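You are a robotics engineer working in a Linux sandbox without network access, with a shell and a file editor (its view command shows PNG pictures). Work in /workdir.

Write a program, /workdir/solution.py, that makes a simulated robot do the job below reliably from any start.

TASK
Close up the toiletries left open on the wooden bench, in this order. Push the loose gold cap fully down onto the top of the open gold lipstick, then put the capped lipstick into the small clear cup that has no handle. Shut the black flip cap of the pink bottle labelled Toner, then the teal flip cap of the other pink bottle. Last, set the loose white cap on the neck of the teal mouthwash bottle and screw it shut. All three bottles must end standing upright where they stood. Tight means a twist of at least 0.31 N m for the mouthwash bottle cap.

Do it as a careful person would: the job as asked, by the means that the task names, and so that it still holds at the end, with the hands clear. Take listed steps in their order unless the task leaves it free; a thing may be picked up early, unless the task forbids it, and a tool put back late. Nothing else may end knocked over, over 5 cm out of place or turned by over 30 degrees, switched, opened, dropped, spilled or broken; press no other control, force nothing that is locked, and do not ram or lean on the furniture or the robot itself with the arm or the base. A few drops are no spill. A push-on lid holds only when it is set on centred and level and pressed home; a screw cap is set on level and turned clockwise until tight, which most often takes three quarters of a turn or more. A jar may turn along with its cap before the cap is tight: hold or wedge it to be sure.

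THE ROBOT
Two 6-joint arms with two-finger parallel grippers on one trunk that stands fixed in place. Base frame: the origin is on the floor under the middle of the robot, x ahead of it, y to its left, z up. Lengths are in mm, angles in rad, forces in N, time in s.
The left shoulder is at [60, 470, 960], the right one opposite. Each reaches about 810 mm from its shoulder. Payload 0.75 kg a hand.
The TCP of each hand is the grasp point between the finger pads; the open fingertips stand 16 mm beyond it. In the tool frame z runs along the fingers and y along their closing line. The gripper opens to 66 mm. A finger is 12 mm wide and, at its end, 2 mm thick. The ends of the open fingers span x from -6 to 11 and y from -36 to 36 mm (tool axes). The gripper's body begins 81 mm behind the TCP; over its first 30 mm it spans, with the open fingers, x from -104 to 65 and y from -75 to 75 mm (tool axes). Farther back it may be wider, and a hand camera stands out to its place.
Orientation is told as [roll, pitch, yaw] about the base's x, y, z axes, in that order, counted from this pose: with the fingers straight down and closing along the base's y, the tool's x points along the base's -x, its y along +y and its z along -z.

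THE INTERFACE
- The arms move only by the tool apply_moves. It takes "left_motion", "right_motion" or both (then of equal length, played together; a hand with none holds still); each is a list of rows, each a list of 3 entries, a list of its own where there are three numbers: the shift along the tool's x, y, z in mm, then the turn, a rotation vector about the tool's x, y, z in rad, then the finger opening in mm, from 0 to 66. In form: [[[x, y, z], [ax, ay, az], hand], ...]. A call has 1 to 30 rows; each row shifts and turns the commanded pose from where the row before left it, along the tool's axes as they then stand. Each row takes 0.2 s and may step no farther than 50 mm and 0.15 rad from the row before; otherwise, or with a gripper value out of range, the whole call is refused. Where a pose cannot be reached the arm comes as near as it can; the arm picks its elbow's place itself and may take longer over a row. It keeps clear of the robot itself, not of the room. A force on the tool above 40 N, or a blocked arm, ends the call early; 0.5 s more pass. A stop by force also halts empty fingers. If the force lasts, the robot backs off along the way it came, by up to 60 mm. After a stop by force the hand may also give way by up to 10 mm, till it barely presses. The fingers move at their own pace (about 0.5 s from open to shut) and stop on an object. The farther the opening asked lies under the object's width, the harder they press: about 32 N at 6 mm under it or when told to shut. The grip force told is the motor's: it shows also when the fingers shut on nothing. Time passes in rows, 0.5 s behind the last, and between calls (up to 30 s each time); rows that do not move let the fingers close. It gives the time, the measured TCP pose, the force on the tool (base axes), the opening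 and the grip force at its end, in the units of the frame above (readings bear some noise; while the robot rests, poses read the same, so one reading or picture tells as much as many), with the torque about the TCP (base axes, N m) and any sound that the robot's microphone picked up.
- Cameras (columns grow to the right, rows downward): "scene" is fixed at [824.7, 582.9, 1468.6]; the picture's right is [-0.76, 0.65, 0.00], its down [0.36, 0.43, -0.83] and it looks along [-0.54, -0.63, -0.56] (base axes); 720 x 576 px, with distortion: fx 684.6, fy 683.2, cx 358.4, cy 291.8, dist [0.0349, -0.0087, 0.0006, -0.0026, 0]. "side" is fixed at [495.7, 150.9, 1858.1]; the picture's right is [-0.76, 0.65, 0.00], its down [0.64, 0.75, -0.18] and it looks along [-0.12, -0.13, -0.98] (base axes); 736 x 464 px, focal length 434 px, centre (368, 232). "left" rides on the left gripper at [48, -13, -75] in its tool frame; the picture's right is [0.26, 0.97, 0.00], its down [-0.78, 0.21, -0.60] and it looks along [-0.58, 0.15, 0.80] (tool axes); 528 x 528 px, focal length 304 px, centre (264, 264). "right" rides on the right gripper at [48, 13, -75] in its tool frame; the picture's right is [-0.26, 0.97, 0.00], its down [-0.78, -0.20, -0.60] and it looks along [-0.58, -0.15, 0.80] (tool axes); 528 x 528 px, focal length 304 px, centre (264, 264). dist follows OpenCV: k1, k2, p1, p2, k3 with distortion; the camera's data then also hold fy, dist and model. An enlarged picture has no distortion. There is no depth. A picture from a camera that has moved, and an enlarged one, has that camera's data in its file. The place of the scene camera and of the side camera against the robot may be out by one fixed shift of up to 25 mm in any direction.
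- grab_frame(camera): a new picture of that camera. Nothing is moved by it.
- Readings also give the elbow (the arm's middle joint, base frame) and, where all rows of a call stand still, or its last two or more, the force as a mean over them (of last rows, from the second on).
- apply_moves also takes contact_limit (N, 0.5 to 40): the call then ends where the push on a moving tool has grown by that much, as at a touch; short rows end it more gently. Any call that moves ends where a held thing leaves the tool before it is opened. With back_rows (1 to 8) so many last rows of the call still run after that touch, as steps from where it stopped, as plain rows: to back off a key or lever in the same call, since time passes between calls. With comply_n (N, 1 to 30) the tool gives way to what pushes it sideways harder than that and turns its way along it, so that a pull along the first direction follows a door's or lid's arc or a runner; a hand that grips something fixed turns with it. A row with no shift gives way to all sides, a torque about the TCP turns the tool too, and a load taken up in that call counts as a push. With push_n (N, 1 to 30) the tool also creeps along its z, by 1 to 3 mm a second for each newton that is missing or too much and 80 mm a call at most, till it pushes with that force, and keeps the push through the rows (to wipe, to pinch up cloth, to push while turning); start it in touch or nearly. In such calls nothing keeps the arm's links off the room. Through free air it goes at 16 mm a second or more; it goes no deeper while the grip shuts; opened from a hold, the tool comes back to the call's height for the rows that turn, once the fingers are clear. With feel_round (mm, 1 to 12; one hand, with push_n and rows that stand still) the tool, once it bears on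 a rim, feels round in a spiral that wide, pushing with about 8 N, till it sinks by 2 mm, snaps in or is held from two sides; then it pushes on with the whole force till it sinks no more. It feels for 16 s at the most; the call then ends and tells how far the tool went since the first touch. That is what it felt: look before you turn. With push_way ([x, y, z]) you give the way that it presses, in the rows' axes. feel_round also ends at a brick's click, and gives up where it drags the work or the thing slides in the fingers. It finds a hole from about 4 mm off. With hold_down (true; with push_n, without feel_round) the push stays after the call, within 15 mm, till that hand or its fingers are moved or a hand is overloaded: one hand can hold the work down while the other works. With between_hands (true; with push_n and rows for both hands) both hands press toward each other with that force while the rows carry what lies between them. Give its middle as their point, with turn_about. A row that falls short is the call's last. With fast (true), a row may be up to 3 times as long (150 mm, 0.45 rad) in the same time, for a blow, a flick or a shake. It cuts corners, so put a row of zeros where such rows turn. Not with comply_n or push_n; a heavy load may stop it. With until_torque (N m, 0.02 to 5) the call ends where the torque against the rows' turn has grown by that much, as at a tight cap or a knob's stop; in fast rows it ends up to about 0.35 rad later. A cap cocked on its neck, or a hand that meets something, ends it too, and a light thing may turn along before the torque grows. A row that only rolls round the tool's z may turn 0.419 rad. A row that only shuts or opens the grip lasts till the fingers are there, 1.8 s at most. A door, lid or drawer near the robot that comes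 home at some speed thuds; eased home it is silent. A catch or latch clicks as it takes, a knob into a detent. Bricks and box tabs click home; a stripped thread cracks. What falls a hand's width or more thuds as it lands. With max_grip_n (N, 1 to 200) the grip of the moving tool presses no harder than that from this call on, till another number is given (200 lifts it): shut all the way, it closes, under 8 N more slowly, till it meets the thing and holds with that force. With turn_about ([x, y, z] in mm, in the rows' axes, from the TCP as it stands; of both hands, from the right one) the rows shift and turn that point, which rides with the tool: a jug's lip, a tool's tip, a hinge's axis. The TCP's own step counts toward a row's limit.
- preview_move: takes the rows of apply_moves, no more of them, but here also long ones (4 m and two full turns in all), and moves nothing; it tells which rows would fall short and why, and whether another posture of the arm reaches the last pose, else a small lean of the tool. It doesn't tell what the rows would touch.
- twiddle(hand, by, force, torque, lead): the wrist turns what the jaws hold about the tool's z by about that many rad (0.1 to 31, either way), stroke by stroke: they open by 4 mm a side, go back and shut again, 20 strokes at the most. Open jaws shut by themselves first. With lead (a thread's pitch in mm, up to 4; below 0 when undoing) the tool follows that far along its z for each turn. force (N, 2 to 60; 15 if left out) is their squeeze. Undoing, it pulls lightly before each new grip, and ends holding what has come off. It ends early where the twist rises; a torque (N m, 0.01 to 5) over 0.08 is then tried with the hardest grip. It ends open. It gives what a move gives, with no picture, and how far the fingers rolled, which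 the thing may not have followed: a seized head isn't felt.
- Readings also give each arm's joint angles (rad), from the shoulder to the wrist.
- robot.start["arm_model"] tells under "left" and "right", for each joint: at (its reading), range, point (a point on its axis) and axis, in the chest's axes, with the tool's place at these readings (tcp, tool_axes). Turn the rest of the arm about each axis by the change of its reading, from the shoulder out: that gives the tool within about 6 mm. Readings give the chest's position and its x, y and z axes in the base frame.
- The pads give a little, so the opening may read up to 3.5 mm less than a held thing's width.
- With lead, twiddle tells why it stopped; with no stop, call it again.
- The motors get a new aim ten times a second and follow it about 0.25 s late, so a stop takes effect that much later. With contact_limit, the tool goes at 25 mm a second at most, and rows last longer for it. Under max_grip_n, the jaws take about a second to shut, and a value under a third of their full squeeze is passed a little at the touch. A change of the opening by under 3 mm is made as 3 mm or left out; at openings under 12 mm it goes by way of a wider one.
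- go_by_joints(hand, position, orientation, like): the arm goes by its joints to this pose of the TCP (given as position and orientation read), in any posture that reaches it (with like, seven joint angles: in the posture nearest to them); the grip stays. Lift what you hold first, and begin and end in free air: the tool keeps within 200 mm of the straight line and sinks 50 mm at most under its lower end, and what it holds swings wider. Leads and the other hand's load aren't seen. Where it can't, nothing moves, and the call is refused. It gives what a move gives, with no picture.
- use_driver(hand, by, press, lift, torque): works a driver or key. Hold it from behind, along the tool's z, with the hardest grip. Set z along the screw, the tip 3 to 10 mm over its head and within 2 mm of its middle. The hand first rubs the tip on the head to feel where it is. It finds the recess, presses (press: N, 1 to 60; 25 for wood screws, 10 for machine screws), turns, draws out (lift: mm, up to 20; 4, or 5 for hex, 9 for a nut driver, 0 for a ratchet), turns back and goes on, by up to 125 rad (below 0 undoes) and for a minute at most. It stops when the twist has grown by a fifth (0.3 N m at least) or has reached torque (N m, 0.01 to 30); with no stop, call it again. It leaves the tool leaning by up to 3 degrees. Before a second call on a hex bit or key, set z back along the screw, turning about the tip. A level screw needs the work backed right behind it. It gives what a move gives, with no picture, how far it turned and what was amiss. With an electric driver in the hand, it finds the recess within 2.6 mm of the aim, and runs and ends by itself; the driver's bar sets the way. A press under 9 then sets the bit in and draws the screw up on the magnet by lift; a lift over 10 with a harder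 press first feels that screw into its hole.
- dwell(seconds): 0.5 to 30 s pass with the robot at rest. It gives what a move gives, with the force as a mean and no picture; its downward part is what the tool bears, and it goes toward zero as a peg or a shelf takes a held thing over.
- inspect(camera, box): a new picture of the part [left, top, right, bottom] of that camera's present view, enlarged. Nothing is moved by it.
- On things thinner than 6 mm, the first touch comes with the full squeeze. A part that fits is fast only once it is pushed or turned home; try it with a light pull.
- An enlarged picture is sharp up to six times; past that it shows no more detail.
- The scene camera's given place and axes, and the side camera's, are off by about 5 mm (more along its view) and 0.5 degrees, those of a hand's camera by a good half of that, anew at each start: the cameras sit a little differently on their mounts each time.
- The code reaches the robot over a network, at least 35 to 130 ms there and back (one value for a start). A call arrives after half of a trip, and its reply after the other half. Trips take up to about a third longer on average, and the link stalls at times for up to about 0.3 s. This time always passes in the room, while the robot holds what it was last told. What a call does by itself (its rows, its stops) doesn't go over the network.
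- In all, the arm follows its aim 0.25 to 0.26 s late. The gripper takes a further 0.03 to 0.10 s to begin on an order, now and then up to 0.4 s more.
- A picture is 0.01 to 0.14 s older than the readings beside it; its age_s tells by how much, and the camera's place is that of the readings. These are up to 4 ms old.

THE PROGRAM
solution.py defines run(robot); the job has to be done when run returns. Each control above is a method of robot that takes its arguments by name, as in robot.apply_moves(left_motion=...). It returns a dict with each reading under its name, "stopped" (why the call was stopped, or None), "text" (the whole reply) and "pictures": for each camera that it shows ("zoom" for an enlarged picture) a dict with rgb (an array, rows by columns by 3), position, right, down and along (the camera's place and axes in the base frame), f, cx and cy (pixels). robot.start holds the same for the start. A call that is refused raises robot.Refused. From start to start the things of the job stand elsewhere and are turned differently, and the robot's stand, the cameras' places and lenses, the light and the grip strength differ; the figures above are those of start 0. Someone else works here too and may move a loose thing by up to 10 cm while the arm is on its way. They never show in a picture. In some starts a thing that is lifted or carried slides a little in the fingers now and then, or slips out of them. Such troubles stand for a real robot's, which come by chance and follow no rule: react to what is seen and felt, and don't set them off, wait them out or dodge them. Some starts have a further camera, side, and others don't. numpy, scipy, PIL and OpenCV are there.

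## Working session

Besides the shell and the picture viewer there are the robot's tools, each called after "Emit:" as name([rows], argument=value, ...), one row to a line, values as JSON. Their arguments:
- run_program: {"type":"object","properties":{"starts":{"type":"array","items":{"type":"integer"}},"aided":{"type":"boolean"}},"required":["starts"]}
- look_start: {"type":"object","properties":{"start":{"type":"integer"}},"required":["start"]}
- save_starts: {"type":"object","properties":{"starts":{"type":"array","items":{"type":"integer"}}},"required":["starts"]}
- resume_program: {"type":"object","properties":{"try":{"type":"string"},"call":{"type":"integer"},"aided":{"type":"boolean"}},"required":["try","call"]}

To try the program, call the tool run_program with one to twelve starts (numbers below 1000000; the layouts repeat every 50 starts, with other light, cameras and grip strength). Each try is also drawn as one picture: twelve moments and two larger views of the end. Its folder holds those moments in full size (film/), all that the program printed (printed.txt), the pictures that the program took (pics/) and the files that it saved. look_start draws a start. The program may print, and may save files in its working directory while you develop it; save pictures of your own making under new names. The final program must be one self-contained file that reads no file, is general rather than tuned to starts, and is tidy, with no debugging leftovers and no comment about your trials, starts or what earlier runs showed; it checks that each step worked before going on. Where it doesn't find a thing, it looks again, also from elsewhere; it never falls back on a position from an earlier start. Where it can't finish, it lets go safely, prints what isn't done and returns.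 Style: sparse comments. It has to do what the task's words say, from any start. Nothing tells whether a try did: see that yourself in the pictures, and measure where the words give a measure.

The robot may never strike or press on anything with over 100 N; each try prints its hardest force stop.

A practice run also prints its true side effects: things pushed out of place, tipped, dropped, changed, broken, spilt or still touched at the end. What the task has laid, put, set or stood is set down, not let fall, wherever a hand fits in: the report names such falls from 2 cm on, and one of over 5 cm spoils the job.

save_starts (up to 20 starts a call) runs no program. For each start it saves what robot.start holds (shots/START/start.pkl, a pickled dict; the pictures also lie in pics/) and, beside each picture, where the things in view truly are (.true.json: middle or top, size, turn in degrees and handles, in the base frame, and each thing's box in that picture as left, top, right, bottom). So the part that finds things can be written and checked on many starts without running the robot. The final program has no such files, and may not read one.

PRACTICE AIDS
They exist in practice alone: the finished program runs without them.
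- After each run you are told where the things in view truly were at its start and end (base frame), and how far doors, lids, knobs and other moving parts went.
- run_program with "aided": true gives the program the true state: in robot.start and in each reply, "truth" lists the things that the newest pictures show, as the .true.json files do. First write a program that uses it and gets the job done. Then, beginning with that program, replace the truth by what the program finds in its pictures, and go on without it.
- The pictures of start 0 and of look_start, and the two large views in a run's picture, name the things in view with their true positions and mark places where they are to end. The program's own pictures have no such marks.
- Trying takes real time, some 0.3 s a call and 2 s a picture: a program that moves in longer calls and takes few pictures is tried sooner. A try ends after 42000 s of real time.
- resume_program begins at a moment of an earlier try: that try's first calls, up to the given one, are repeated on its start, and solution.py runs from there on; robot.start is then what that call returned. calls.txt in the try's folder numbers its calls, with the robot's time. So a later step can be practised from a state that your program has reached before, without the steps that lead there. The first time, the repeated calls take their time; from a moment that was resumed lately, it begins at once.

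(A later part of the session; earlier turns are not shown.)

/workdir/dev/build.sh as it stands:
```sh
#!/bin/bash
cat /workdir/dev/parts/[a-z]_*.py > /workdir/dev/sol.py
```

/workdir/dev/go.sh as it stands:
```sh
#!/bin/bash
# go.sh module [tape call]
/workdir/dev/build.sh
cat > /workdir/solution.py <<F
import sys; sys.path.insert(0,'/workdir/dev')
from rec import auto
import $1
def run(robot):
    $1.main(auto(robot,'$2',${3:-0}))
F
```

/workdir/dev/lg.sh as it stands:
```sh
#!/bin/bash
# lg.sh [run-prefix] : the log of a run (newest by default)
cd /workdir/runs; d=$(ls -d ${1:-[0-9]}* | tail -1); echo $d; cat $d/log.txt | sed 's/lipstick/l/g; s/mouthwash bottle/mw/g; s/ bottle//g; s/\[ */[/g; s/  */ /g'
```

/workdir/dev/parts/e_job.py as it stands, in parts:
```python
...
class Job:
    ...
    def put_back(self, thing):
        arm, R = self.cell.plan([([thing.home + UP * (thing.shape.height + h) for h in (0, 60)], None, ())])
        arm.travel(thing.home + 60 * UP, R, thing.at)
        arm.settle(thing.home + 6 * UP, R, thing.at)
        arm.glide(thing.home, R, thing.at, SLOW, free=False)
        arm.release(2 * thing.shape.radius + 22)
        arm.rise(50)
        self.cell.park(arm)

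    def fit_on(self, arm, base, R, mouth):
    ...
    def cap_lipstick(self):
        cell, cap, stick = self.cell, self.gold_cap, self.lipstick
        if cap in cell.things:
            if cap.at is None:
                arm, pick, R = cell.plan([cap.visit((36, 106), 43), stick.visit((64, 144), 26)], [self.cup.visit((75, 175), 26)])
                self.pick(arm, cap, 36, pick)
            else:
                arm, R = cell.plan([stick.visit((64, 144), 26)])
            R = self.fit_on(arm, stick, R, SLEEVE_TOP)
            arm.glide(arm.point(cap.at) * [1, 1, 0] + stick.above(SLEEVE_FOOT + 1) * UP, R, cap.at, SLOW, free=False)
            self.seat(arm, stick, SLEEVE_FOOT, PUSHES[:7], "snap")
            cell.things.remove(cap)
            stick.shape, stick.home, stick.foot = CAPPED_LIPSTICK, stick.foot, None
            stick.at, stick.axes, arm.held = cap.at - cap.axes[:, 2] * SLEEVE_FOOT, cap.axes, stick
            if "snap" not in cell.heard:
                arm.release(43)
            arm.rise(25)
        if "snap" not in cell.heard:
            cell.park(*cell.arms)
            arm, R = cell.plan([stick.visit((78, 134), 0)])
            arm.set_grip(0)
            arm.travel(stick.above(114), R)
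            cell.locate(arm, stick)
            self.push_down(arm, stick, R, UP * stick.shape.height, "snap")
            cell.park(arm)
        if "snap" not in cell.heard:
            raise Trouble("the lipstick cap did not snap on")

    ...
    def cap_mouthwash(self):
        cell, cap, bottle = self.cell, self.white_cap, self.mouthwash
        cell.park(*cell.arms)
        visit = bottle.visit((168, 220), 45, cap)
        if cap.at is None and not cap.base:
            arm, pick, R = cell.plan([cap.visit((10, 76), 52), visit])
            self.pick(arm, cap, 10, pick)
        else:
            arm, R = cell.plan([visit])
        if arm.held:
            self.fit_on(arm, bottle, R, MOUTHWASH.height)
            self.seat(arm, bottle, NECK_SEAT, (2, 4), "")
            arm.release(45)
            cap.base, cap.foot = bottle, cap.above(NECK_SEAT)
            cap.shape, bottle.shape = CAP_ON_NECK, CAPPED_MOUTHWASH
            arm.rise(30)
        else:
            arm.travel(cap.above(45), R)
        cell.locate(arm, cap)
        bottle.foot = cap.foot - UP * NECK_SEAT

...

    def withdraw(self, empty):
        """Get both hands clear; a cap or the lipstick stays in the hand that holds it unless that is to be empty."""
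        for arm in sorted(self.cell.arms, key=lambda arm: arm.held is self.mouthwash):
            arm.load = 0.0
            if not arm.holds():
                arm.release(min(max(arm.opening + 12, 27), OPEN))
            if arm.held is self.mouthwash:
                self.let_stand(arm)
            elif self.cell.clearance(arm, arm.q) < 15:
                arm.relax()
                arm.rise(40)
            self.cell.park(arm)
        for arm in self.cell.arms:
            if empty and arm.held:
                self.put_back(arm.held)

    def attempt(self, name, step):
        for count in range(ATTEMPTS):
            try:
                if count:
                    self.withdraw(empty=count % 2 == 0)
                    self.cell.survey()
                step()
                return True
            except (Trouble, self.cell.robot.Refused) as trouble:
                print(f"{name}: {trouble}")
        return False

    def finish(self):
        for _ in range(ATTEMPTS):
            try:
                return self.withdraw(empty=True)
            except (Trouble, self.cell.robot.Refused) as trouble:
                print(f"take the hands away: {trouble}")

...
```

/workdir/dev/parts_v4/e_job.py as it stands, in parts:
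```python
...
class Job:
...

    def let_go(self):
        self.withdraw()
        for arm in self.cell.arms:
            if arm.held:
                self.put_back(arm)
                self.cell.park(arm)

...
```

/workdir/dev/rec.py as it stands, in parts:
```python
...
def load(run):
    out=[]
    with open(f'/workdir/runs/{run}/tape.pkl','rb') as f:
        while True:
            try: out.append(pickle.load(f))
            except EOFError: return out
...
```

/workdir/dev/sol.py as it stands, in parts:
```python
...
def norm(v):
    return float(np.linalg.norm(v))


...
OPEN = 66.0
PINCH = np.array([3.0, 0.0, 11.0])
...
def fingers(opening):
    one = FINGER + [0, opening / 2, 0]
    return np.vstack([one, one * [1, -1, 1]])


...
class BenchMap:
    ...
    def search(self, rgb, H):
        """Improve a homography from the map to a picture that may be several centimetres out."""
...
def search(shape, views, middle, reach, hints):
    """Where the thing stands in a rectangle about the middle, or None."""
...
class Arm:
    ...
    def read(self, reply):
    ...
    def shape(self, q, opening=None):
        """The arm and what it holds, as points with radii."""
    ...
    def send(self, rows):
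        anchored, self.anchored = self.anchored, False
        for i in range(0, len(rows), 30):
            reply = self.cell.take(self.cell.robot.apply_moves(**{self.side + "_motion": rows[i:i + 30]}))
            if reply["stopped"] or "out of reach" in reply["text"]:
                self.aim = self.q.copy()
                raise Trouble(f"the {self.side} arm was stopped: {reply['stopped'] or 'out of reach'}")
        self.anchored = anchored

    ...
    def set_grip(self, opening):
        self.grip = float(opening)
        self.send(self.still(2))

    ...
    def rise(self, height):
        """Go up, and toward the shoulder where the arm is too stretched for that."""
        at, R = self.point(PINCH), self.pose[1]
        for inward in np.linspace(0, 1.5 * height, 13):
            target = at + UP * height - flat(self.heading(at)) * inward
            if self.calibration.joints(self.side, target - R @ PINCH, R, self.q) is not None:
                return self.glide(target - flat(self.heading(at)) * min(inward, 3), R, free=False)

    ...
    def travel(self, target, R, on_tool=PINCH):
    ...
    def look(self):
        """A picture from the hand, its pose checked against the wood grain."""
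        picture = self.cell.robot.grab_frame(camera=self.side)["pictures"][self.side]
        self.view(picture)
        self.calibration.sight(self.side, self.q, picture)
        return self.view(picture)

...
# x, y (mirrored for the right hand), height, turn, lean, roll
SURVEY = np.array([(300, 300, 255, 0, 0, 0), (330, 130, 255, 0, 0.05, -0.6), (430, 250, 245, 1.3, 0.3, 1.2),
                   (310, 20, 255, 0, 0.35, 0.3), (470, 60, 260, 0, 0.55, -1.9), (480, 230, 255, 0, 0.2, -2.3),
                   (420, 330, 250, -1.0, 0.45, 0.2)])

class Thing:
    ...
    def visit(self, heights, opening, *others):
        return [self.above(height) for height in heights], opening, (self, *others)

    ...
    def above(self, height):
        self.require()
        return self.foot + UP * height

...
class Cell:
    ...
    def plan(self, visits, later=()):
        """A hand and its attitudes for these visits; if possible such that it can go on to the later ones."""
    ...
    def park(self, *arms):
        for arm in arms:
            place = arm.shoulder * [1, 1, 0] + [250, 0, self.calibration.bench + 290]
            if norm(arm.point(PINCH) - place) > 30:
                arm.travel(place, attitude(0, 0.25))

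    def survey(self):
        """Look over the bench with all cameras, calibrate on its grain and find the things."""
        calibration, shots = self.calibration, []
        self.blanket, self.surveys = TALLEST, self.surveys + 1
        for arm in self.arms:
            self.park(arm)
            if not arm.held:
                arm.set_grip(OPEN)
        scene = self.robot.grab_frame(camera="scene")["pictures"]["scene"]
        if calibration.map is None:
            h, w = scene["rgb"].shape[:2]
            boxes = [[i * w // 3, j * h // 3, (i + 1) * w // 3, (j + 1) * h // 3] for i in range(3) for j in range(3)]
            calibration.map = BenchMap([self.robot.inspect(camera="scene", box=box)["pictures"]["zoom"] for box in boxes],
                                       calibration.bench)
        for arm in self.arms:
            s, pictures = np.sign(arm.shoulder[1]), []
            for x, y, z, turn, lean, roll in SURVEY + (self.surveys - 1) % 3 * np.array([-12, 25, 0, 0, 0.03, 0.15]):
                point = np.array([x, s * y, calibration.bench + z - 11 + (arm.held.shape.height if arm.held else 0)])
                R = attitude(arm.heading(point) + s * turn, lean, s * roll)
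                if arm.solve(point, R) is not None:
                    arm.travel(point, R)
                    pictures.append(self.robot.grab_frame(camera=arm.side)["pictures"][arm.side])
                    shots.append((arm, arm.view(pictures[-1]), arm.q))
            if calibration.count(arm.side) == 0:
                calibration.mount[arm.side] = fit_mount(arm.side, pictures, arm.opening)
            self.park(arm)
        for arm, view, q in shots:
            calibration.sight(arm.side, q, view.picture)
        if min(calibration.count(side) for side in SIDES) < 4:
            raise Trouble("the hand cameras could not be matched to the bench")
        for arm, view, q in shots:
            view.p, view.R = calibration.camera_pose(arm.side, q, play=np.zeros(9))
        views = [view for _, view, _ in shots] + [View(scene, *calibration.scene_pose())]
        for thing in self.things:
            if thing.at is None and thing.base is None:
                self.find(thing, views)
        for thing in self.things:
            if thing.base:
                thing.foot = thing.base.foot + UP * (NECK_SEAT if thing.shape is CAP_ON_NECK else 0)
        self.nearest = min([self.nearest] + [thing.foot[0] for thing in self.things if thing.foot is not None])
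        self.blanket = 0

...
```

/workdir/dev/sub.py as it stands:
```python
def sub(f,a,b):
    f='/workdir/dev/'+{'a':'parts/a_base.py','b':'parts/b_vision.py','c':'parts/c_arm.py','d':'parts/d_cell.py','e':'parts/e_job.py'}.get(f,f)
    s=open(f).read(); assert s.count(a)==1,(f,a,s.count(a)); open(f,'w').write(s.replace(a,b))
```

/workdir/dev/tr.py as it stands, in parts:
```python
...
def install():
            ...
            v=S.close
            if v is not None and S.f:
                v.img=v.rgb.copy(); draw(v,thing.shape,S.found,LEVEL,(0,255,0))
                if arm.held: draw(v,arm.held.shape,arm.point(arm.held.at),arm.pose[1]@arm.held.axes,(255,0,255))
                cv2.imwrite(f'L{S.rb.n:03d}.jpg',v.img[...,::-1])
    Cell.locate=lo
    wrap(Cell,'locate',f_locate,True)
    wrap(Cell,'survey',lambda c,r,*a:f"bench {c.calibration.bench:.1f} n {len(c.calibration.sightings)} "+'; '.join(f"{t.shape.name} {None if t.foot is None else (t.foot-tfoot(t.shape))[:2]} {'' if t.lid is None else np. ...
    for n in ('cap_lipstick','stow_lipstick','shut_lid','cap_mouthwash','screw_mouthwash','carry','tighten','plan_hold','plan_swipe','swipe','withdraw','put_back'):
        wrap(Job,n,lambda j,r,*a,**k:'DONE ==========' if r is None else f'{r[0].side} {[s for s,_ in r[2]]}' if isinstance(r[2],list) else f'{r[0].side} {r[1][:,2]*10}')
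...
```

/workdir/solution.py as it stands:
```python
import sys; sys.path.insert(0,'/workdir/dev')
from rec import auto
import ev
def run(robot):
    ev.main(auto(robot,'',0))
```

```bash
cd /workdir/dev; ./lg.sh 035_start8007 | sed -n '/shut_lid DONE/,$p' | tail -n +28 | cut -c1-330
```

```text
[151 299] press 13 [-2.4 -0.3 0.7] F [-5.6 -3.5 10.3] op 0.0 [] T: cleanser b lid [517 -252 1003] a2.6; cleanser b [518 -251 925] t1
[152 300] press 15 [-2.1 -0.5 -0. ] F [5.9 3.2 19.9] op 0.0 [] T: cleanser b lid [517 -252 1003] a0.9
[153 301] HEARD click
[153 301] press 17 [0.6 -0.5 -0.8] F [14.3 6.2 25.8] op 0.0 ['click'] T: cleanser b lid [519 -251 1002] a-0.0
[154 302] press -> True [0.1 -0.7 0.6] T: cleanser b [520 -250 925]
[155 304] rise 15 op 0.0 
[156 307] glide r to [519.2 -245.3 163.6] miss [1.6 0.9 -2.5] ang 0.1 
[158 307] locate cleanser [519.9 -245.1] moved [-0.1 -0. ] err [-0.1 4.9 1. ] fit 0.92 seen True 
[158 307] shut_lid DONE ========== 
[159 313] travel r to [310. -470. 290.] miss [-1.3 -1.6 2.2] ang 0.3 
[161 318] travel r to [379.9 -236.2 75.6] miss [-0.5 0.8 -0.6] ang 0.2 
[163 318] locate mw cap [379.8 -236.5] moved [-0.1 -0.3] err [-0.2 3.5 0.8] fit 0.92 seen True 
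[164 323] settle r to [379.8 -236.5 29.8] miss [1.3 -0. 1.4] ang 0.2 
[166 323] locate mw cap [379.9 -236.6] moved [0.1 -0.2] err [-0.1 3.4 0.7] fit 0.87 seen True 
[167 328] glide r to [379.9 -236.6 13. ] miss [-1.1 0.2 0.8] ang 0.1 
[168 330] settle r to [379.9 -236.6 10. ] miss [0.4 0.4 0.7] ang 0.2 
[169 331] grasp mw cap op 28.1 at [4.4 -0. 21.7] lean 0.12 
[170 333] rise 25 op 28.1 T: mw b cap [380 -240 881]
[170 333] EVENT believed place of mw shifted by [-96. -8. 0.]
[171 337] travel r to [337.4 -150.8 208.1] miss [1.2 -0.8 -1.4] ang 0.2 T: mw b cap [339 -155 1065]
[173 337] locate TROUBLE the mw does not show where it was 
[173 337] cap_mouthwash TROUBLE the mw does not show where it was 
[175 342] release op 38.6 
[176 346] travel r to [310. -470. 290.] miss [0.5 -0. 0.8] ang 0.2 T: mw b cap [309 -474 1137] t7
[176 346] withdraw DONE ========== 
[211 421] survey bench 850.8 n 43 capped l [-14.4 7.9] ; rinsing cup [-4.4 4.9] ; toner [-1.8 5.1] ; cleanser [-0.1 4.9] ; mw [-0.7 4.5] ; mw cap None T: mw b cap [307 -473 1132] t6
[211 421] EVENT believed place of mw shifted by [-21.8 52.4 0. ]
[212 457] travel r to [411.5 -90.1 208. ] miss [-1. 2. -2.4] ang 0.6 T: mw b cap [411 -93 1058] t1; bangle [620 460 853]
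[214 457] locate TROUBLE the mw does not show where it was 
[214 457] cap_mouthwash TROUBLE the mw does not show where it was 
[216 461] release op 65.5 
[217 466] travel r to [310. -470. 290.] miss [-0.8 0.3 0.1] ang 0.5 T: mw b cap [308 -473 1132] t7; bangle [620 385 853]
[218 471] travel r to [379.9 -236.6 59.9] miss [-0.3 1.3 -2.4] ang 0.2 T: mw b cap [379 -239 912] t1
[219 473] STOPPED stopped in row 5 (right hand): the held thing left the tool; the commanded pose is now the measured one
[219 473] glide TROUBLE the right arm was stopped: stopped in row 5 (right hand): the held thing left the tool; the commanded pose is now the measured one T: mw b cap [407 -270 858] t180
[219 473] settle TROUBLE the right arm was stopped: stopped in row 5 (right hand): the held thing left the tool; the commanded pose is now the measured one 
[219 473] put_back TROUBLE the right arm was stopped: stopped in row 5 (right hand): the held thing left the tool; the commanded pose is now the measured one 
[219 473] withdraw TROUBLE the right arm was stopped: stopped in row 5 (right hand): the held thing left the tool; the commanded pose is now the measured one 
[221 475] release op 65.5 
[223 477] release op 27.0 
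[225 482] travel r to [310. -470. 290.] miss [-0.7 -0.3 1.9] ang 0.2 
[225 482] withdraw DONE ========== 
[260 551] survey bench 850.8 n 58 capped l [-14.1 7.8] ; rinsing cup [-4.1 4.8] ; toner [-2. 5.] ; cleanser [-0. 5.] ; mw [-0.7 4.3] ; mw cap [187.9 -44.7] 
[262 587] travel r to [594.9 -314.7 75.8] miss [1.4 2.1 -1.6] ang 0.3 
[264 587] locate TROUBLE the mw cap does not show where it was 
[264 587] cap_mouthwash TROUBLE the mw cap does not show where it was 
[266 591] release op 65.5 
[268 593] release op 62.9 
[269 598] travel r to [310. -470. 290.] miss [0.4 0.2 0.4] ang 0.3 
[269 598] withdraw DONE ========== 
[304 664] survey bench 850.8 n 73 capped l [-14.8 8.1] ; rinsing cup [-4.8 5.1] ; toner [-1.9 5.1] ; cleanser [-0.2 4.9] ; mw [-0.7 4.4] ; mw cap [200.7 84.8] 
[304 664] cap_mouthwash TROUBLE no hand has room to work 
[306 696] release op 65.5 
[308 698] release op 66.1 
[308 698] withdraw DONE ========== 
[308 698] END 
```

```bash
cd /workdir/dev; cat > slide.py <<'E'
"""the held thing's true place in the tool's frame (as read), call by call"""
import sys,glob,pickle,numpy as np
from scipy.spatial.transform import Rotation
np.set_printoptions(precision=1,suppress=True,linewidth=200)
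def run(d,verbose):
    f=open(d+'/tape.pkl','rb'); n=-1; last={}
    while True:
        try: name,kw,r=pickle.load(f)
        except EOFError: break
        n+=1
        if 'left_position' not in r: continue
        for s in ('left','right'):
            if r[s+'_grip_force']<5 or r[s+'_opening']<10: last.pop(s,None); continue
            R=Rotation.from_euler('xyz',r[s+'_orientation']).as_matrix()*[-1,1,-1]
            T=[t for t in r.get('truth') or [] if t['name'] in('lipstick cap','mouthwash bottle cap') and np.linalg.norm(np.array(t['centre'])-r[s+'_position'])<60]
            for t in T:
                v=(np.array(t['centre'])-r[s+'_position'])@R
                if verbose: print(n,r['time_s'],s,t['name'],v,r[s+'_opening'],r[s+'_grip_force'],t['tilt'])
if __name__=='__main__':
    run('/workdir/runs/'+sys.argv[1],True)
E
python slide.py 035_start8007 | awk '$1>165'; sed -n '169,219p' /workdir/runs/035_start8007/calls.txt | tr '\n' ';' | sed 's/apply_moves/m/g; s/grab_frame/g/g'
```

```text
169 330.9 right mouthwash bottle cap [ 4.1  0.9 14.2] 28.1 32.9 0
170 333.2 right mouthwash bottle cap [ 4.3  1.5 14.2] 28.1 33.4 0
171 337.2 right mouthwash bottle cap [ 4.8  1.6 13.6] 28.1 32.7 0
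174 340.5 right mouthwash bottle cap [ 4.2  2.2 14.2] 28.1 33.3 0
175 341.6 right mouthwash bottle cap [ 4.   2.3 13.4] 28.1 32.9 0
176 346.3 right mouthwash bottle cap [ 3.6  0.5 15. ] 28.1 33.1 7
177 347.4 right mouthwash bottle cap [ 3.5  0.5 15.1] 28.1 33.0 7
179 350.3 right mouthwash bottle cap [ 3.1  0.5 14.4] 28.1 32.8 7
181 353.1 right mouthwash bottle cap [ 3.1  0.6 14.5] 28.1 32.9 7
183 355.6 right mouthwash bottle cap [ 4.   0.7 14.4] 28.1 33.1 7
185 359.3 right mouthwash bottle cap [ 3.8  1.  14.4] 28.1 33.2 7
187 365.1 right mouthwash bottle cap [ 3.6  1.1 14.3] 28.1 33.0 7
189 368.0 right mouthwash bottle cap [ 3.5  1.  14.4] 28.1 33.2 7
191 374.8 right mouthwash bottle cap [ 3.4  1.  14.5] 28.1 32.9 7
192 375.7 right mouthwash bottle cap [ 3.4  1.  14.5] 28.1 33.4 7
194 380.3 right mouthwash bottle cap [ 3.3  1.  14.6] 28.1 32.7 7
195 383.7 right mouthwash bottle cap [ 4.5  1.4 18.5] 28.1 33.0 6
197 386.8 right mouthwash bottle cap [ 4.9  1.8 17.1] 28.1 32.6 4
199 389.8 right mouthwash bottle cap [ 5.1  1.3 18.8] 28.1 32.7 19
201 393.9 right mouthwash bottle cap [ 2.9  1.4 17.1] 28.1 32.9 15
203 400.7 right mouthwash bottle cap [ 5.3  0.6 16.8] 28.1 32.6 35
204 402.1 right mouthwash bottle cap [ 5.6  1.3 16.4] 28.1 33.6 35
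206 405.6 right mouthwash bottle cap [ 5.7  0.3 17.4] 28.1 33.3 19
208 412.3 right mouthwash bottle cap [ 3.2  0.2 17.7] 28.1 32.9 15
209 415.7 right mouthwash bottle cap [ 3.7 -0.3 17.1] 28.1 33.4 20
211 421.4 right mouthwash bottle cap [ 4.3  1.1 18.7] 28.1 32.7 6
212 456.8 right mouthwash bottle cap [ 4.4  1.7 19. ] 28.1 32.8 1
215 459.9 right mouthwash bottle cap [ 4.9  1.1 18.5] 28.1 33.0 1
216 460.8 right mouthwash bottle cap [ 4.9  1.1 18.5] 28.1 33.0 1
217 466.3 right mouthwash bottle cap [ 4.4  1.3 19.5] 28.1 33.2 7
218 471.1 right mouthwash bottle cap [ 5.   2.1 22.6] 27.8 33.1 1
169 330.9 s m;170 333.2 s m;171 337.2 s m;172 337.3 s g;173 339.2 s inspect;174 340.5 s m;175 341.6 s m;176 346.3 s m;177 347.4 s m;178 347.5 s g;179 350.3 s m;180 350.4 s g;181 353.1 s m;182 353.1 s g;183 355.6 s m;184 355.6 s g;185 359.3 s m;186 359.4 s g;187 365.1 s m;188 365.1 s g;189 368.0 s m;190 368.0 s g;191 374.8 s m;192 375.7 s m;193 375.8 s g;194 380.3 s m;195 383.7 s m;196 383.8 s g;197 386.8 s m;198 387.0 s g;199 389.8 s m;200 389.9 s g;201 393.9 s m;202 393.9 s g;203 400.7 s m;204 402.1 s m;205 402.1 s g;206 405.6 s m;207 405.6 s g;208 412.3 s m;209 415.7 s m;210 415.7 s g;211 421.4 s m;212 456.8 s m;213 456.9 s g;214 458.6 s inspect;215 459.9 s m;216 460.8 s m;217 466.3 s m;218 471.1 s m;219 473.0 s m;
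```

```bash
cd /workdir/dev; cat > slide2.py <<'E'
"""per hold: time held, time moving, spread of the thing's place in the tool"""
import sys,glob,pickle,numpy as np
from scipy.spatial.transform import Rotation
np.set_printoptions(precision=1,suppress=True,linewidth=200)
for d in sorted(sum((glob.glob(f'/workdir/runs/{p}*') for p in sys.argv[1:]),[])):
    try: f=open(d+'/tape.pkl','rb')
    except OSError: continue
    n=-1; cur={}; out=[]
    while True:
        try: name,kw,r=pickle.load(f)
        except Exception: break
        n+=1
        if 'left_position' not in r: continue
        for s in ('left','right'):
            if r[s+'_grip_force']<5 or r[s+'_opening']<10:
                if s in cur and len(cur[s])>2: out.append(cur[s])
                cur.pop(s,None); continue
            R=Rotation.from_euler('xyz',r[s+'_orientation']).as_matrix()*[-1,1,-1]
            nm='lipstick cap' if r[s+'_opening']<24 else 'mouthwash bottle cap' if r[s+'_opening']<35 else 'mouthwash bottle'
            for t in r.get('truth') or []:
                if t['name']==nm: cur.setdefault(s,[]).append((n,r['time_s'],nm,(np.array(t['centre'])-r[s+'_position'])@R,np.array(r[s+'_position'])))
    o=[]
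    for h in out:
        v=np.array([x[3] for x in h]); j=np.linalg.norm(np.diff(v,axis=0),axis=1); P=np.array([x[4] for x in h]); L=np.linalg.norm(np.diff(P,axis=0),axis=1).sum()
        if L>40: o.append(f"{h[0][2].replace('mouthwash bottle','mw').replace('lipstick','l')} {h[-1][1]-h[0][1]:.0f}s {L:.0f}mm j{j.max():.1f}"+(f"@{h[j.argmax()+1][0]}!" if j.max()>2.8 else ''))
    if o: print(d.split('/')[-1].replace('start',''),' | '.join(o))
E
python slide2.py 022 023 024 025 027 033 035
```

```text
022_1 mw cap 80s 498mm j4.0@224! | l cap 539s 4215mm j3.2@192!
022_2 l cap 55s 875mm j3.0@77! | mw cap 64s 453mm j1.4 | mw 107s 289mm j1.3
022_3 l cap 60s 553mm j1.3 | mw cap 54s 375mm j3.6@197!
022_4 l cap 58s 616mm j3.0@80! | mw cap 77s 466mm j3.7@267! | mw 95s 156mm j1.4
022_5 l cap 55s 659mm j1.6 | mw cap 46s 386mm j1.8 | mw 115s 202mm j1.3
022_6 l cap 71s 760mm j4.2@84! | mw cap 27s 293mm j2.3 | mw 115s 690mm j1.7
022_7 l cap 63s 615mm j2.8@79! | mw cap 61s 385mm j1.5
022_8 mw cap 105s 460mm j3.3@289! | l cap 639s 4386mm j11.5@109! | mw 107s 162mm j1.6
023_10 l cap 52s 857mm j1.1 | mw cap 32s 292mm j1.3
023_9 l cap 80s 646mm j1.9 | mw cap 280s 1027mm j2.6 | mw 104s 268mm j1.4
024_11 l cap 59s 768mm j1.4 | mw cap 36s 405mm j3.3@271! | mw 130s 258mm j1.3
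024_12 l cap 67s 764mm j3.6@83! | mw cap 44s 349mm j2.6
024_13 l cap 62s 709mm j2.0 | mw cap 22s 317mm j2.4 | mw 92s 172mm j1.3
024_14 l cap 66s 652mm j1.4 | mw cap 32s 317mm j3.5@177!
024_15 l cap 64s 749mm j1.4 | mw cap 150s 601mm j3.2@176! | mw 121s 704mm j1.5
024_16 l cap 57s 675mm j2.6 | mw cap 71s 411mm j2.0 | mw 90s 159mm j1.2
024_17 l cap 75s 783mm j3.6@86! | mw cap 33s 341mm j1.4 | mw 92s 124mm j1.2
024_18 l cap 52s 620mm j2.0 | mw cap 28s 277mm j2.7
025_11 l cap 59s 768mm j1.4
027_27 l cap 76s 670mm j5.7@86! | mw cap 35s 291mm j2.9@174!
027_28 l cap 64s 762mm j2.3 | mw cap 34s 298mm j2.2 | mw 101s 149mm j1.3
027_29 l cap 113s 847mm j1.2 | mw cap 35s 306mm j1.1
027_30 l cap 147s 540mm j4.2@60! | mw cap 93s 438mm j1.5
027_32 l cap 149s 1027mm j1.4 | mw cap 69s 429mm j2.0 | mw 196s 278mm j1.1
027_34 l cap 139s 576mm j1.5 | mw cap 82s 390mm j5.1@175! | mw 176s 116mm j2.5
027_35 l cap 81s 802mm j1.3
027_36 l cap 99s 559mm j5.2@84!
033_26 l cap 75s 1006mm j5.0@89! | mw cap 24s 299mm j1.0 | mw 119s 661mm j2.5
033_31 l cap 462s 6320mm j10.8@113! | mw cap 44s 372mm j4.3@326! | mw 144s 1130mm j4.7@374!
033_33 l cap 58s 935mm j4.4@62! | mw cap 21s 330mm j2.2 | mw 87s 99mm j2.2
033_35 l cap 67s 790mm j1.1 | mw cap 31s 286mm j3.0@182! | mw 104s 217mm j1.6
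033_36 l cap 54s 555mm j4.6@77! | mw cap 22s 308mm j2.8 | mw 89s 114mm j1.4
033_37 l cap 54s 704mm j2.8 | mw cap 33s 330mm j3.3@174! | mw 102s 279mm j1.3
033_38 l cap 61s 595mm j2.4 | mw cap 35s 346mm j1.6 | mw 100s 184mm j1.1
033_39 l cap 60s 596mm j1.3 | mw cap 30s 285mm j1.8
035_1000 l cap 25s 929mm j2.1 | l cap 179s 3045mm j4.5@180! | mw cap 28s 279mm j4.2@311!
035_2001 l cap 35s 266mm j1.4 | l cap 25s 450mm j1.1 | mw cap 27s 373mm j4.5@248! | mw 99s 228mm j1.7
035_3002 l cap 198s 3120mm j6.2@99! | l cap 27s 613mm j3.0@188! | mw cap 46s 396mm j1.4 | mw 102s 313mm j1.2
035_4003 l cap 80s 650mm j1.3 | mw cap 147s 2892mm j4.3@215! | mw cap 29s 314mm j1.4 | mw 107s 630mm j2.9@322! | mw 86s 656mm j1.9
035_5004 l cap 32s 1102mm j8.0@114! | l cap 182s 2908mm j10.2@188! | mw cap 46s 379mm j2.9@320! | mw 94s 157mm j1.2
035_6005 l cap 34s 268mm j1.7 | l cap 29s 466mm j1.7 | mw cap 64s 416mm j2.0 | mw 106s 220mm j1.4
035_7006 l cap 181s 3211mm j12.1@91! | l cap 22s 485mm j3.8@187! | mw cap 56s 383mm j1.7 | mw 119s 707mm j2.0
035_8007 l cap 58s 651mm j2.1 | mw cap 140s 3031mm j4.1@195!
```

```bash
cd /workdir/dev; for a in "027_start27 76 92" "027_start34 168 184" "033_start26 82 98" "033_start31 104 122" "035_start7006 80 100" "033_start33 57 70"; do set -- $a; echo == $1; python slide.py $1 | awk -v a=$2 -v b=$3 '$1>=a && $1<=b' | sed 's/mouthwash bottle/mw/; s/lipstick/l/; s/  */ /g'; done
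```

```text
== 027_start27
76 162.0 left l cap [ 4.7 -7.1 24.2] 19.5 33.5 1
77 164.8 left l cap [ 4.9 -7. 24.7] 19.5 32.6 1
78 167.0 left l cap [ 4.1 -8. 24.1] 19.5 32.5 1
79 168.3 left l cap [ 3.7 -7.2 25.4] 19.5 33.5 1
80 170.0 left l cap [ 3.6 -7.1 25.3] 19.5 32.8 1
81 171.2 left l cap [ 3.6 -7.1 25.2] 19.5 33.4 1
82 172.4 left l cap [ 3.8 -7.1 25.1] 19.5 33.1 1
83 173.6 left l cap [ 4.2 -7.2 25.2] 19.5 33.3 1
84 175.2 left l cap [ 3.9 -6.9 25.1] 19.5 33.3 1
85 177.4 left l cap [ 4.7 -7. 24.7] 19.5 32.8 1
86 184.5 left l cap [ 5.8 -1.6 23.2] 19.5 32.9 0
87 185.5 left l cap [ 5.2 -2.1 23.1] 19.5 33.0 0
90 189.7 left l cap [ 5.6 -2.8 22.8] 19.5 33.1 1
== 027_start34
173 439.9 right mw cap [ 2.8 4.3 10.6] 28.2 28.9 0
174 442.1 right mw cap [ 2.7 4.5 10.3] 28.2 28.9 0
175 447.6 right mw cap [ 0.8 7.4 14. ] 28.2 28.7 7
178 454.2 right mw cap [ 1.1 7.3 14.3] 28.2 28.9 1
179 456.0 right mw cap [ 1.2 7.3 14.3] 28.2 29.1 2
180 458.0 right mw cap [ 0.9 6.7 14.5] 28.2 28.7 2
183 463.4 right mw cap [ 0.3 7.3 14. ] 28.2 28.6 2
184 465.3 right mw cap [ 0.7 7.5 14.6] 28.2 28.9 1
== 033_start26
82 167.7 left l cap [ 0.8 -4.7 27.1] 19.8 30.0 1
83 168.7 left l cap [ 0.7 -4.8 27.1] 19.8 30.0 1
84 169.7 left l cap [ 1.4 -4.3 27. ] 19.8 30.0 1
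85 170.7 left l cap [ 1.1 -4.1 26.9] 19.8 29.5 1
86 171.7 left l cap [ 0.3 -4.5 25.9] 19.8 29.6 3
87 173.1 left l cap [ 0.2 -4.3 25.8] 19.8 30.2 3
88 175.2 left l cap [-0.3 -4.5 26.2] 19.8 29.9 3
89 181.9 left l cap [ 1.7 -2.1 22.3] 19.8 29.7 32
90 184.5 left l cap [ 2.4 -1.4 24.9] 19.8 30.2 3
93 188.5 left l cap [ 3.3 -1.4 25.1] 19.8 29.6 3
96 192.9 left l cap [ 2.7 -1.7 24.7] 19.8 30.0 4
97 196.9 left l cap [ 3.2 -1.5 25. ] 19.8 29.8 4
98 198.7 left l cap [ 3. -1.8 24.5] 19.8 30.0 4
== 033_start31
105 214.9 left l cap [13. 3.7 21.7] 19.9 32.8 35
107 218.3 left l cap [10.6 6.1 21.2] 19.9 33.3 33
109 221.3 left l cap [12.3 3.7 22.9] 19.9 33.6 38
111 225.5 left l cap [16.9 4.5 21. ] 19.9 33.1 20
113 232.4 left l cap [ 6.6 1.4 22.3] 19.9 33.1 52
114 233.8 left l cap [ 6. 1.3 22.9] 19.9 32.9 53
116 237.4 left l cap [ 8. -0.9 22.4] 19.9 33.4 46
118 244.3 left l cap [12.2 2. 21.8] 19.9 33.2 20
119 247.8 left l cap [12.4 0.4 22.6] 19.9 33.4 15
121 253.4 left l cap [12. -0.4 24.4] 19.9 33.1 23
122 256.3 left l cap [11.6 -0.4 24.2] 19.9 33.1 23
== 035_start7006
80 168.9 left l cap [ 8.8 -1. 26.1] 19.5 32.8 0
81 169.9 left l cap [ 8.8 -1. 26.2] 19.5 32.6 0
83 173.5 left l cap [ 9.8 1.1 24.3] 19.5 33.6 12
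85 176.7 left l cap [ 9.2 5.2 25. ] 19.5 32.8 10
87 179.7 left l cap [10. 1.9 26.3] 19.5 32.7 20
89 183.9 left l cap [13.7 1.1 26. ] 19.5 32.8 11
91 190.8 left l cap [ 2.1 4. 28.2] 19.5 32.8 37
92 192.2 left l cap [ 1.9 4.1 27.6] 19.5 33.0 38
94 195.7 left l cap [ 3.1 0.6 26.7] 19.5 32.7 23
96 202.8 left l cap [ 8.8 -0.3 25. ] 19.5 33.2 11
97 206.3 left l cap [ 7.8 -1.9 25.7] 19.5 33.2 15
99 211.9 left l cap [ 7.8 -1.5 26.4] 19.5 33.3 1
100 214.9 left l cap [ 8.3 -1.4 26. ] 19.5 33.3 1
== 033_start33
60 125.7 left l cap [ 1.9 1.6 26. ] 19.5 33.6 0
61 127.9 left l cap [ 0.9 1.9 26.2] 19.5 32.5 0
62 134.6 left l cap [ 5.3 1.7 26.4] 19.5 33.6 17
63 139.0 left l cap [ 6.6 -0.2 26. ] 19.5 32.9 0
66 142.6 left l cap [ 6.3 0.2 25. ] 19.5 33.2 1
69 146.7 left l cap [ 6.1 0.6 26.1] 19.5 33.1 0
70 149.1 left l cap [ 5.6 0.1 25.5] 19.5 33.5 1
```

```bash
cd /workdir/dev; cat > slide3.py <<'E'
import sys,glob,re,numpy as np
for d in sorted(sum((glob.glob(f'/workdir/runs/{p}*') for p in sys.argv[1:]),[])):
    try: L=open(d+'/log.txt').read().split('\n')
    except OSError: continue
    out=[]; last=None
    for l in L:
        m=re.search(r'grasp (.*) op \S+ at \[([^\]]*)\] lean (\S+)',l)
        if m: last=np.array(m.group(2).split(),float); lean=-float(m.group(3))*57.3; out.append('|'+m.group(1)[:1]); nm=m.group(1); st=False
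        m=re.search(r'held at \[([^\]]*)\] lean (\S+) side (\S+)',l)
        if m and last is not None:
            at=np.array(m.group(1).split(),float); ln=float(m.group(2)); dz=np.linalg.norm(at-[3,0,11])-np.linalg.norm(last-[3,0,11])
            if dz>20: dz-=27.6
            if abs(dz)>1.5 or abs(ln-lean)>2: out.append(f"{l.split()[0]}] dz{dz:+.1f} dl{ln-lean:+.0f}")
            last,lean=at,ln
    print(d.split('/')[-1].replace('start',''),*out)
E
python slide3.py 022 023 024 025 026 027 033 035
```

```text
022_1 |l |m |m
022_2 |l [62] dz+2.2 dl-2 [80] dz+1.7 dl+0 |m |m
022_3 |l |m [199] dz+2.2 dl-2 |m
022_4 |l |m [269] dz+3.1 dl+1 |m
022_5 |l |m |m
022_6 |l |m |m
022_7 |l |m |m
022_8 |l |m [291] dz+2.4 dl+0 [360] dz+20.4 dl-40 |m
023_10 |l |m |m
023_9 |l |m |m
024_11 |l |m |m
024_12 |l |m |m
024_13 |l |m |m
024_14 |l |m
024_15 |l |m |m
024_16 |l [71] dz+1.7 dl-1 |m [181] dz+2.0 dl-0 |m
024_17 |l |m |m
024_18 |l |m [178] dz+1.6 dl+1 |m
025_11 |l
026_1020 |l |m |m
026_119 |l [65] dz+1.9 dl-2 |m |m
026_14 |l |m |m
026_322 |l |m |m
026_50021 |l |m |m
026_624 |l |m |m
026_7423 |l |m |m
026_999925 |l |m |m
027_26
027_27 |l |m |m
027_28 |l |m |m
027_29 |l |m |m
027_30 |l |m |m
027_31
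027_32 |l |m [182] dz-0.2 dl+3 |m
027_33 |l
027_34 |l |m [177] dz+1.5 dl+8 |m
027_35 |l
027_36 |l
027_37
033_26 |l [92] dz+0.4 dl+3 |m |m
033_31 |l |m |m
033_33 |l |m |m
033_35 |l |m |m
033_36 |l |m |m
033_37 |l |m |m
033_38 |l [62] dz+1.6 dl-1 |m |m
033_39 |l |m |m
035_1000 |l |l |m |m
035_2001 |l |c |m |m
035_3002 |l |c |m [303] dz+0.6 dl-2 |m
035_4003 |l |m |m |m |m
035_5004 |l |l |m |m
035_6005 |l |c |m |m
035_7006 |l |c |m |m
035_8007 |l |m
```

```bash
cd /workdir/dev; python - <<'E'
from sub import sub
sub('e','''            if cap.at is None:
                arm, pick, R = cell.plan([cap.visit((36, 106), 43), stick.visit((64, 144), 26)], [self.cup.visit((75, 175), 26)])
                self.pick(arm, cap, 36, pick)
            else:
                arm, R = cell.plan([stick.visit((64, 144), 26)])
''','''            visits = [cap.visit((36, 106), 43), stick.visit((64, 144), 26)]
            arm, pick, R = cell.plan(visits, later=[self.cup.visit((75, 175), 26)])
            self.pick(arm, cap, 36, pick)
''')
sub('e','''        if cap.at is None and not cap.base:
            arm, pick, R = cell.plan([cap.visit((10, 76), 52), visit])
            self.pick(arm, cap, 10, pick)
        else:
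            arm, R = cell.plan([visit])
        if arm.held:
''','''        if cap.base:
            arm, R = cell.plan([visit])
            arm.travel(cap.above(45), R)
        else:
            arm, pick, R = cell.plan([cap.visit((10, 76), 52), visit])
            self.pick(arm, cap, 2.5 - ((fingers(0) - PINCH) @ pick[2]).min(), pick)
''')
sub('e','''            arm.rise(30)
        else:
            arm.travel(cap.above(45), R)
''','''            arm.rise(30)
''')
sub('e','''    def withdraw(self, empty):
        """Get both hands clear; a cap or the lipstick stays in the hand that holds it unless that is to be empty."""
''','''    def let_go(self):
        """Set down what the hands hold and take them away."""
''')
sub('e','''                arm.rise(40)
            self.cell.park(arm)
        for arm in self.cell.arms:
            if empty and arm.held:
                self.put_back(arm.held)
''','''                arm.rise(40)
            if arm.held:
                self.put_back(arm.held)
            self.cell.park(arm)
''')
sub('e','''        arm.rise(50)
        self.cell.park(arm)
''','''        arm.rise(50)
''')
sub('e','self.withdraw(empty=count % 2 == 0)','self.let_go()')
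sub('e','self.withdraw(empty=True)','self.let_go()')
sub('d','''            self.park(arm)
            if not arm.held:
                arm.set_grip(OPEN)
''','''            self.park(arm)
            arm.set_grip(OPEN)
''')
sub('d','''calibration.bench + z - 11 + (arm.held.shape.height if arm.held else 0)])''','''calibration.bench + z])''')
sub('d','''SURVEY = np.array([(300, 300, 255, 0, 0, 0), (330, 130, 255, 0, 0.05, -0.6), (430, 250, 245, 1.3, 0.3, 1.2),
                   (310, 20, 255, 0, 0.35, 0.3), (470, 60, 260, 0, 0.55, -1.9), (480, 230, 255, 0, 0.2, -2.3),
                   (420, 330, 250, -1.0, 0.45, 0.2)])''','''SURVEY = np.array([(300, 300, 244, 0, 0, 0), (330, 130, 244, 0, 0.05, -0.6), (430, 250, 234, 1.3, 0.3, 1.2),
                   (310, 20, 244, 0, 0.35, 0.3), (470, 60, 249, 0, 0.55, -1.9), (480, 230, 244, 0, 0.2, -2.3),
                   (420, 330, 239, -1.0, 0.45, 0.2)])''')
sub('d','''            if thing.at is None and thing.base is None:''','''            if thing.base is None:''')
sub('tr.py',"'withdraw',","'let_go',")
E
./build.sh; grep -n "def cap_mouthwash" -A24 parts/e_job.py
```

```text
213:    def cap_mouthwash(self):
214-        cell, cap, bottle = self.cell, self.white_cap, self.mouthwash
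215-        cell.park(*cell.arms)
216-        visit = bottle.visit((168, 220), 45, cap)
217-        if cap.base:
218-            arm, R = cell.plan([visit])
219-            arm.travel(cap.above(45), R)
220-        else:
221-            arm, pick, R = cell.plan([cap.visit((10, 76), 52), visit])
222-            self.pick(arm, cap, 2.5 - ((fingers(0) - PINCH) @ pick[2]).min(), pick)
223-            self.fit_on(arm, bottle, R, MOUTHWASH.height)
224-            self.seat(arm, bottle, NECK_SEAT, (2, 4), "")
225-            arm.release(45)
226-            cap.base, cap.foot = bottle, cap.above(NECK_SEAT)
227-            cap.shape, bottle.shape = CAP_ON_NECK, CAPPED_MOUTHWASH
228-            arm.rise(30)
229-        cell.locate(arm, cap)
230-        bottle.foot = cap.foot - UP * NECK_SEAT
231-
232-    def plan_hold(self):
233-        """The hand that holds the mouthwash bottle, the other, and the bottle's way to where that can turn its cap."""
234-        cell, bottle, plans = self.cell, self.mouthwash, []
235-        own, foot = (bottle, self.white_cap), bottle.foot
236-        posts = cell.posts(own)
237-        spots = foot + grid(np.arange(-260, 61, 20), np.arange(-200, 401, 20), [0])
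```

```bash
cd /workdir/dev; ./go.sh tr; python -c "import sol"; cp -r parts parts_v5
```

```text
(no output)
```

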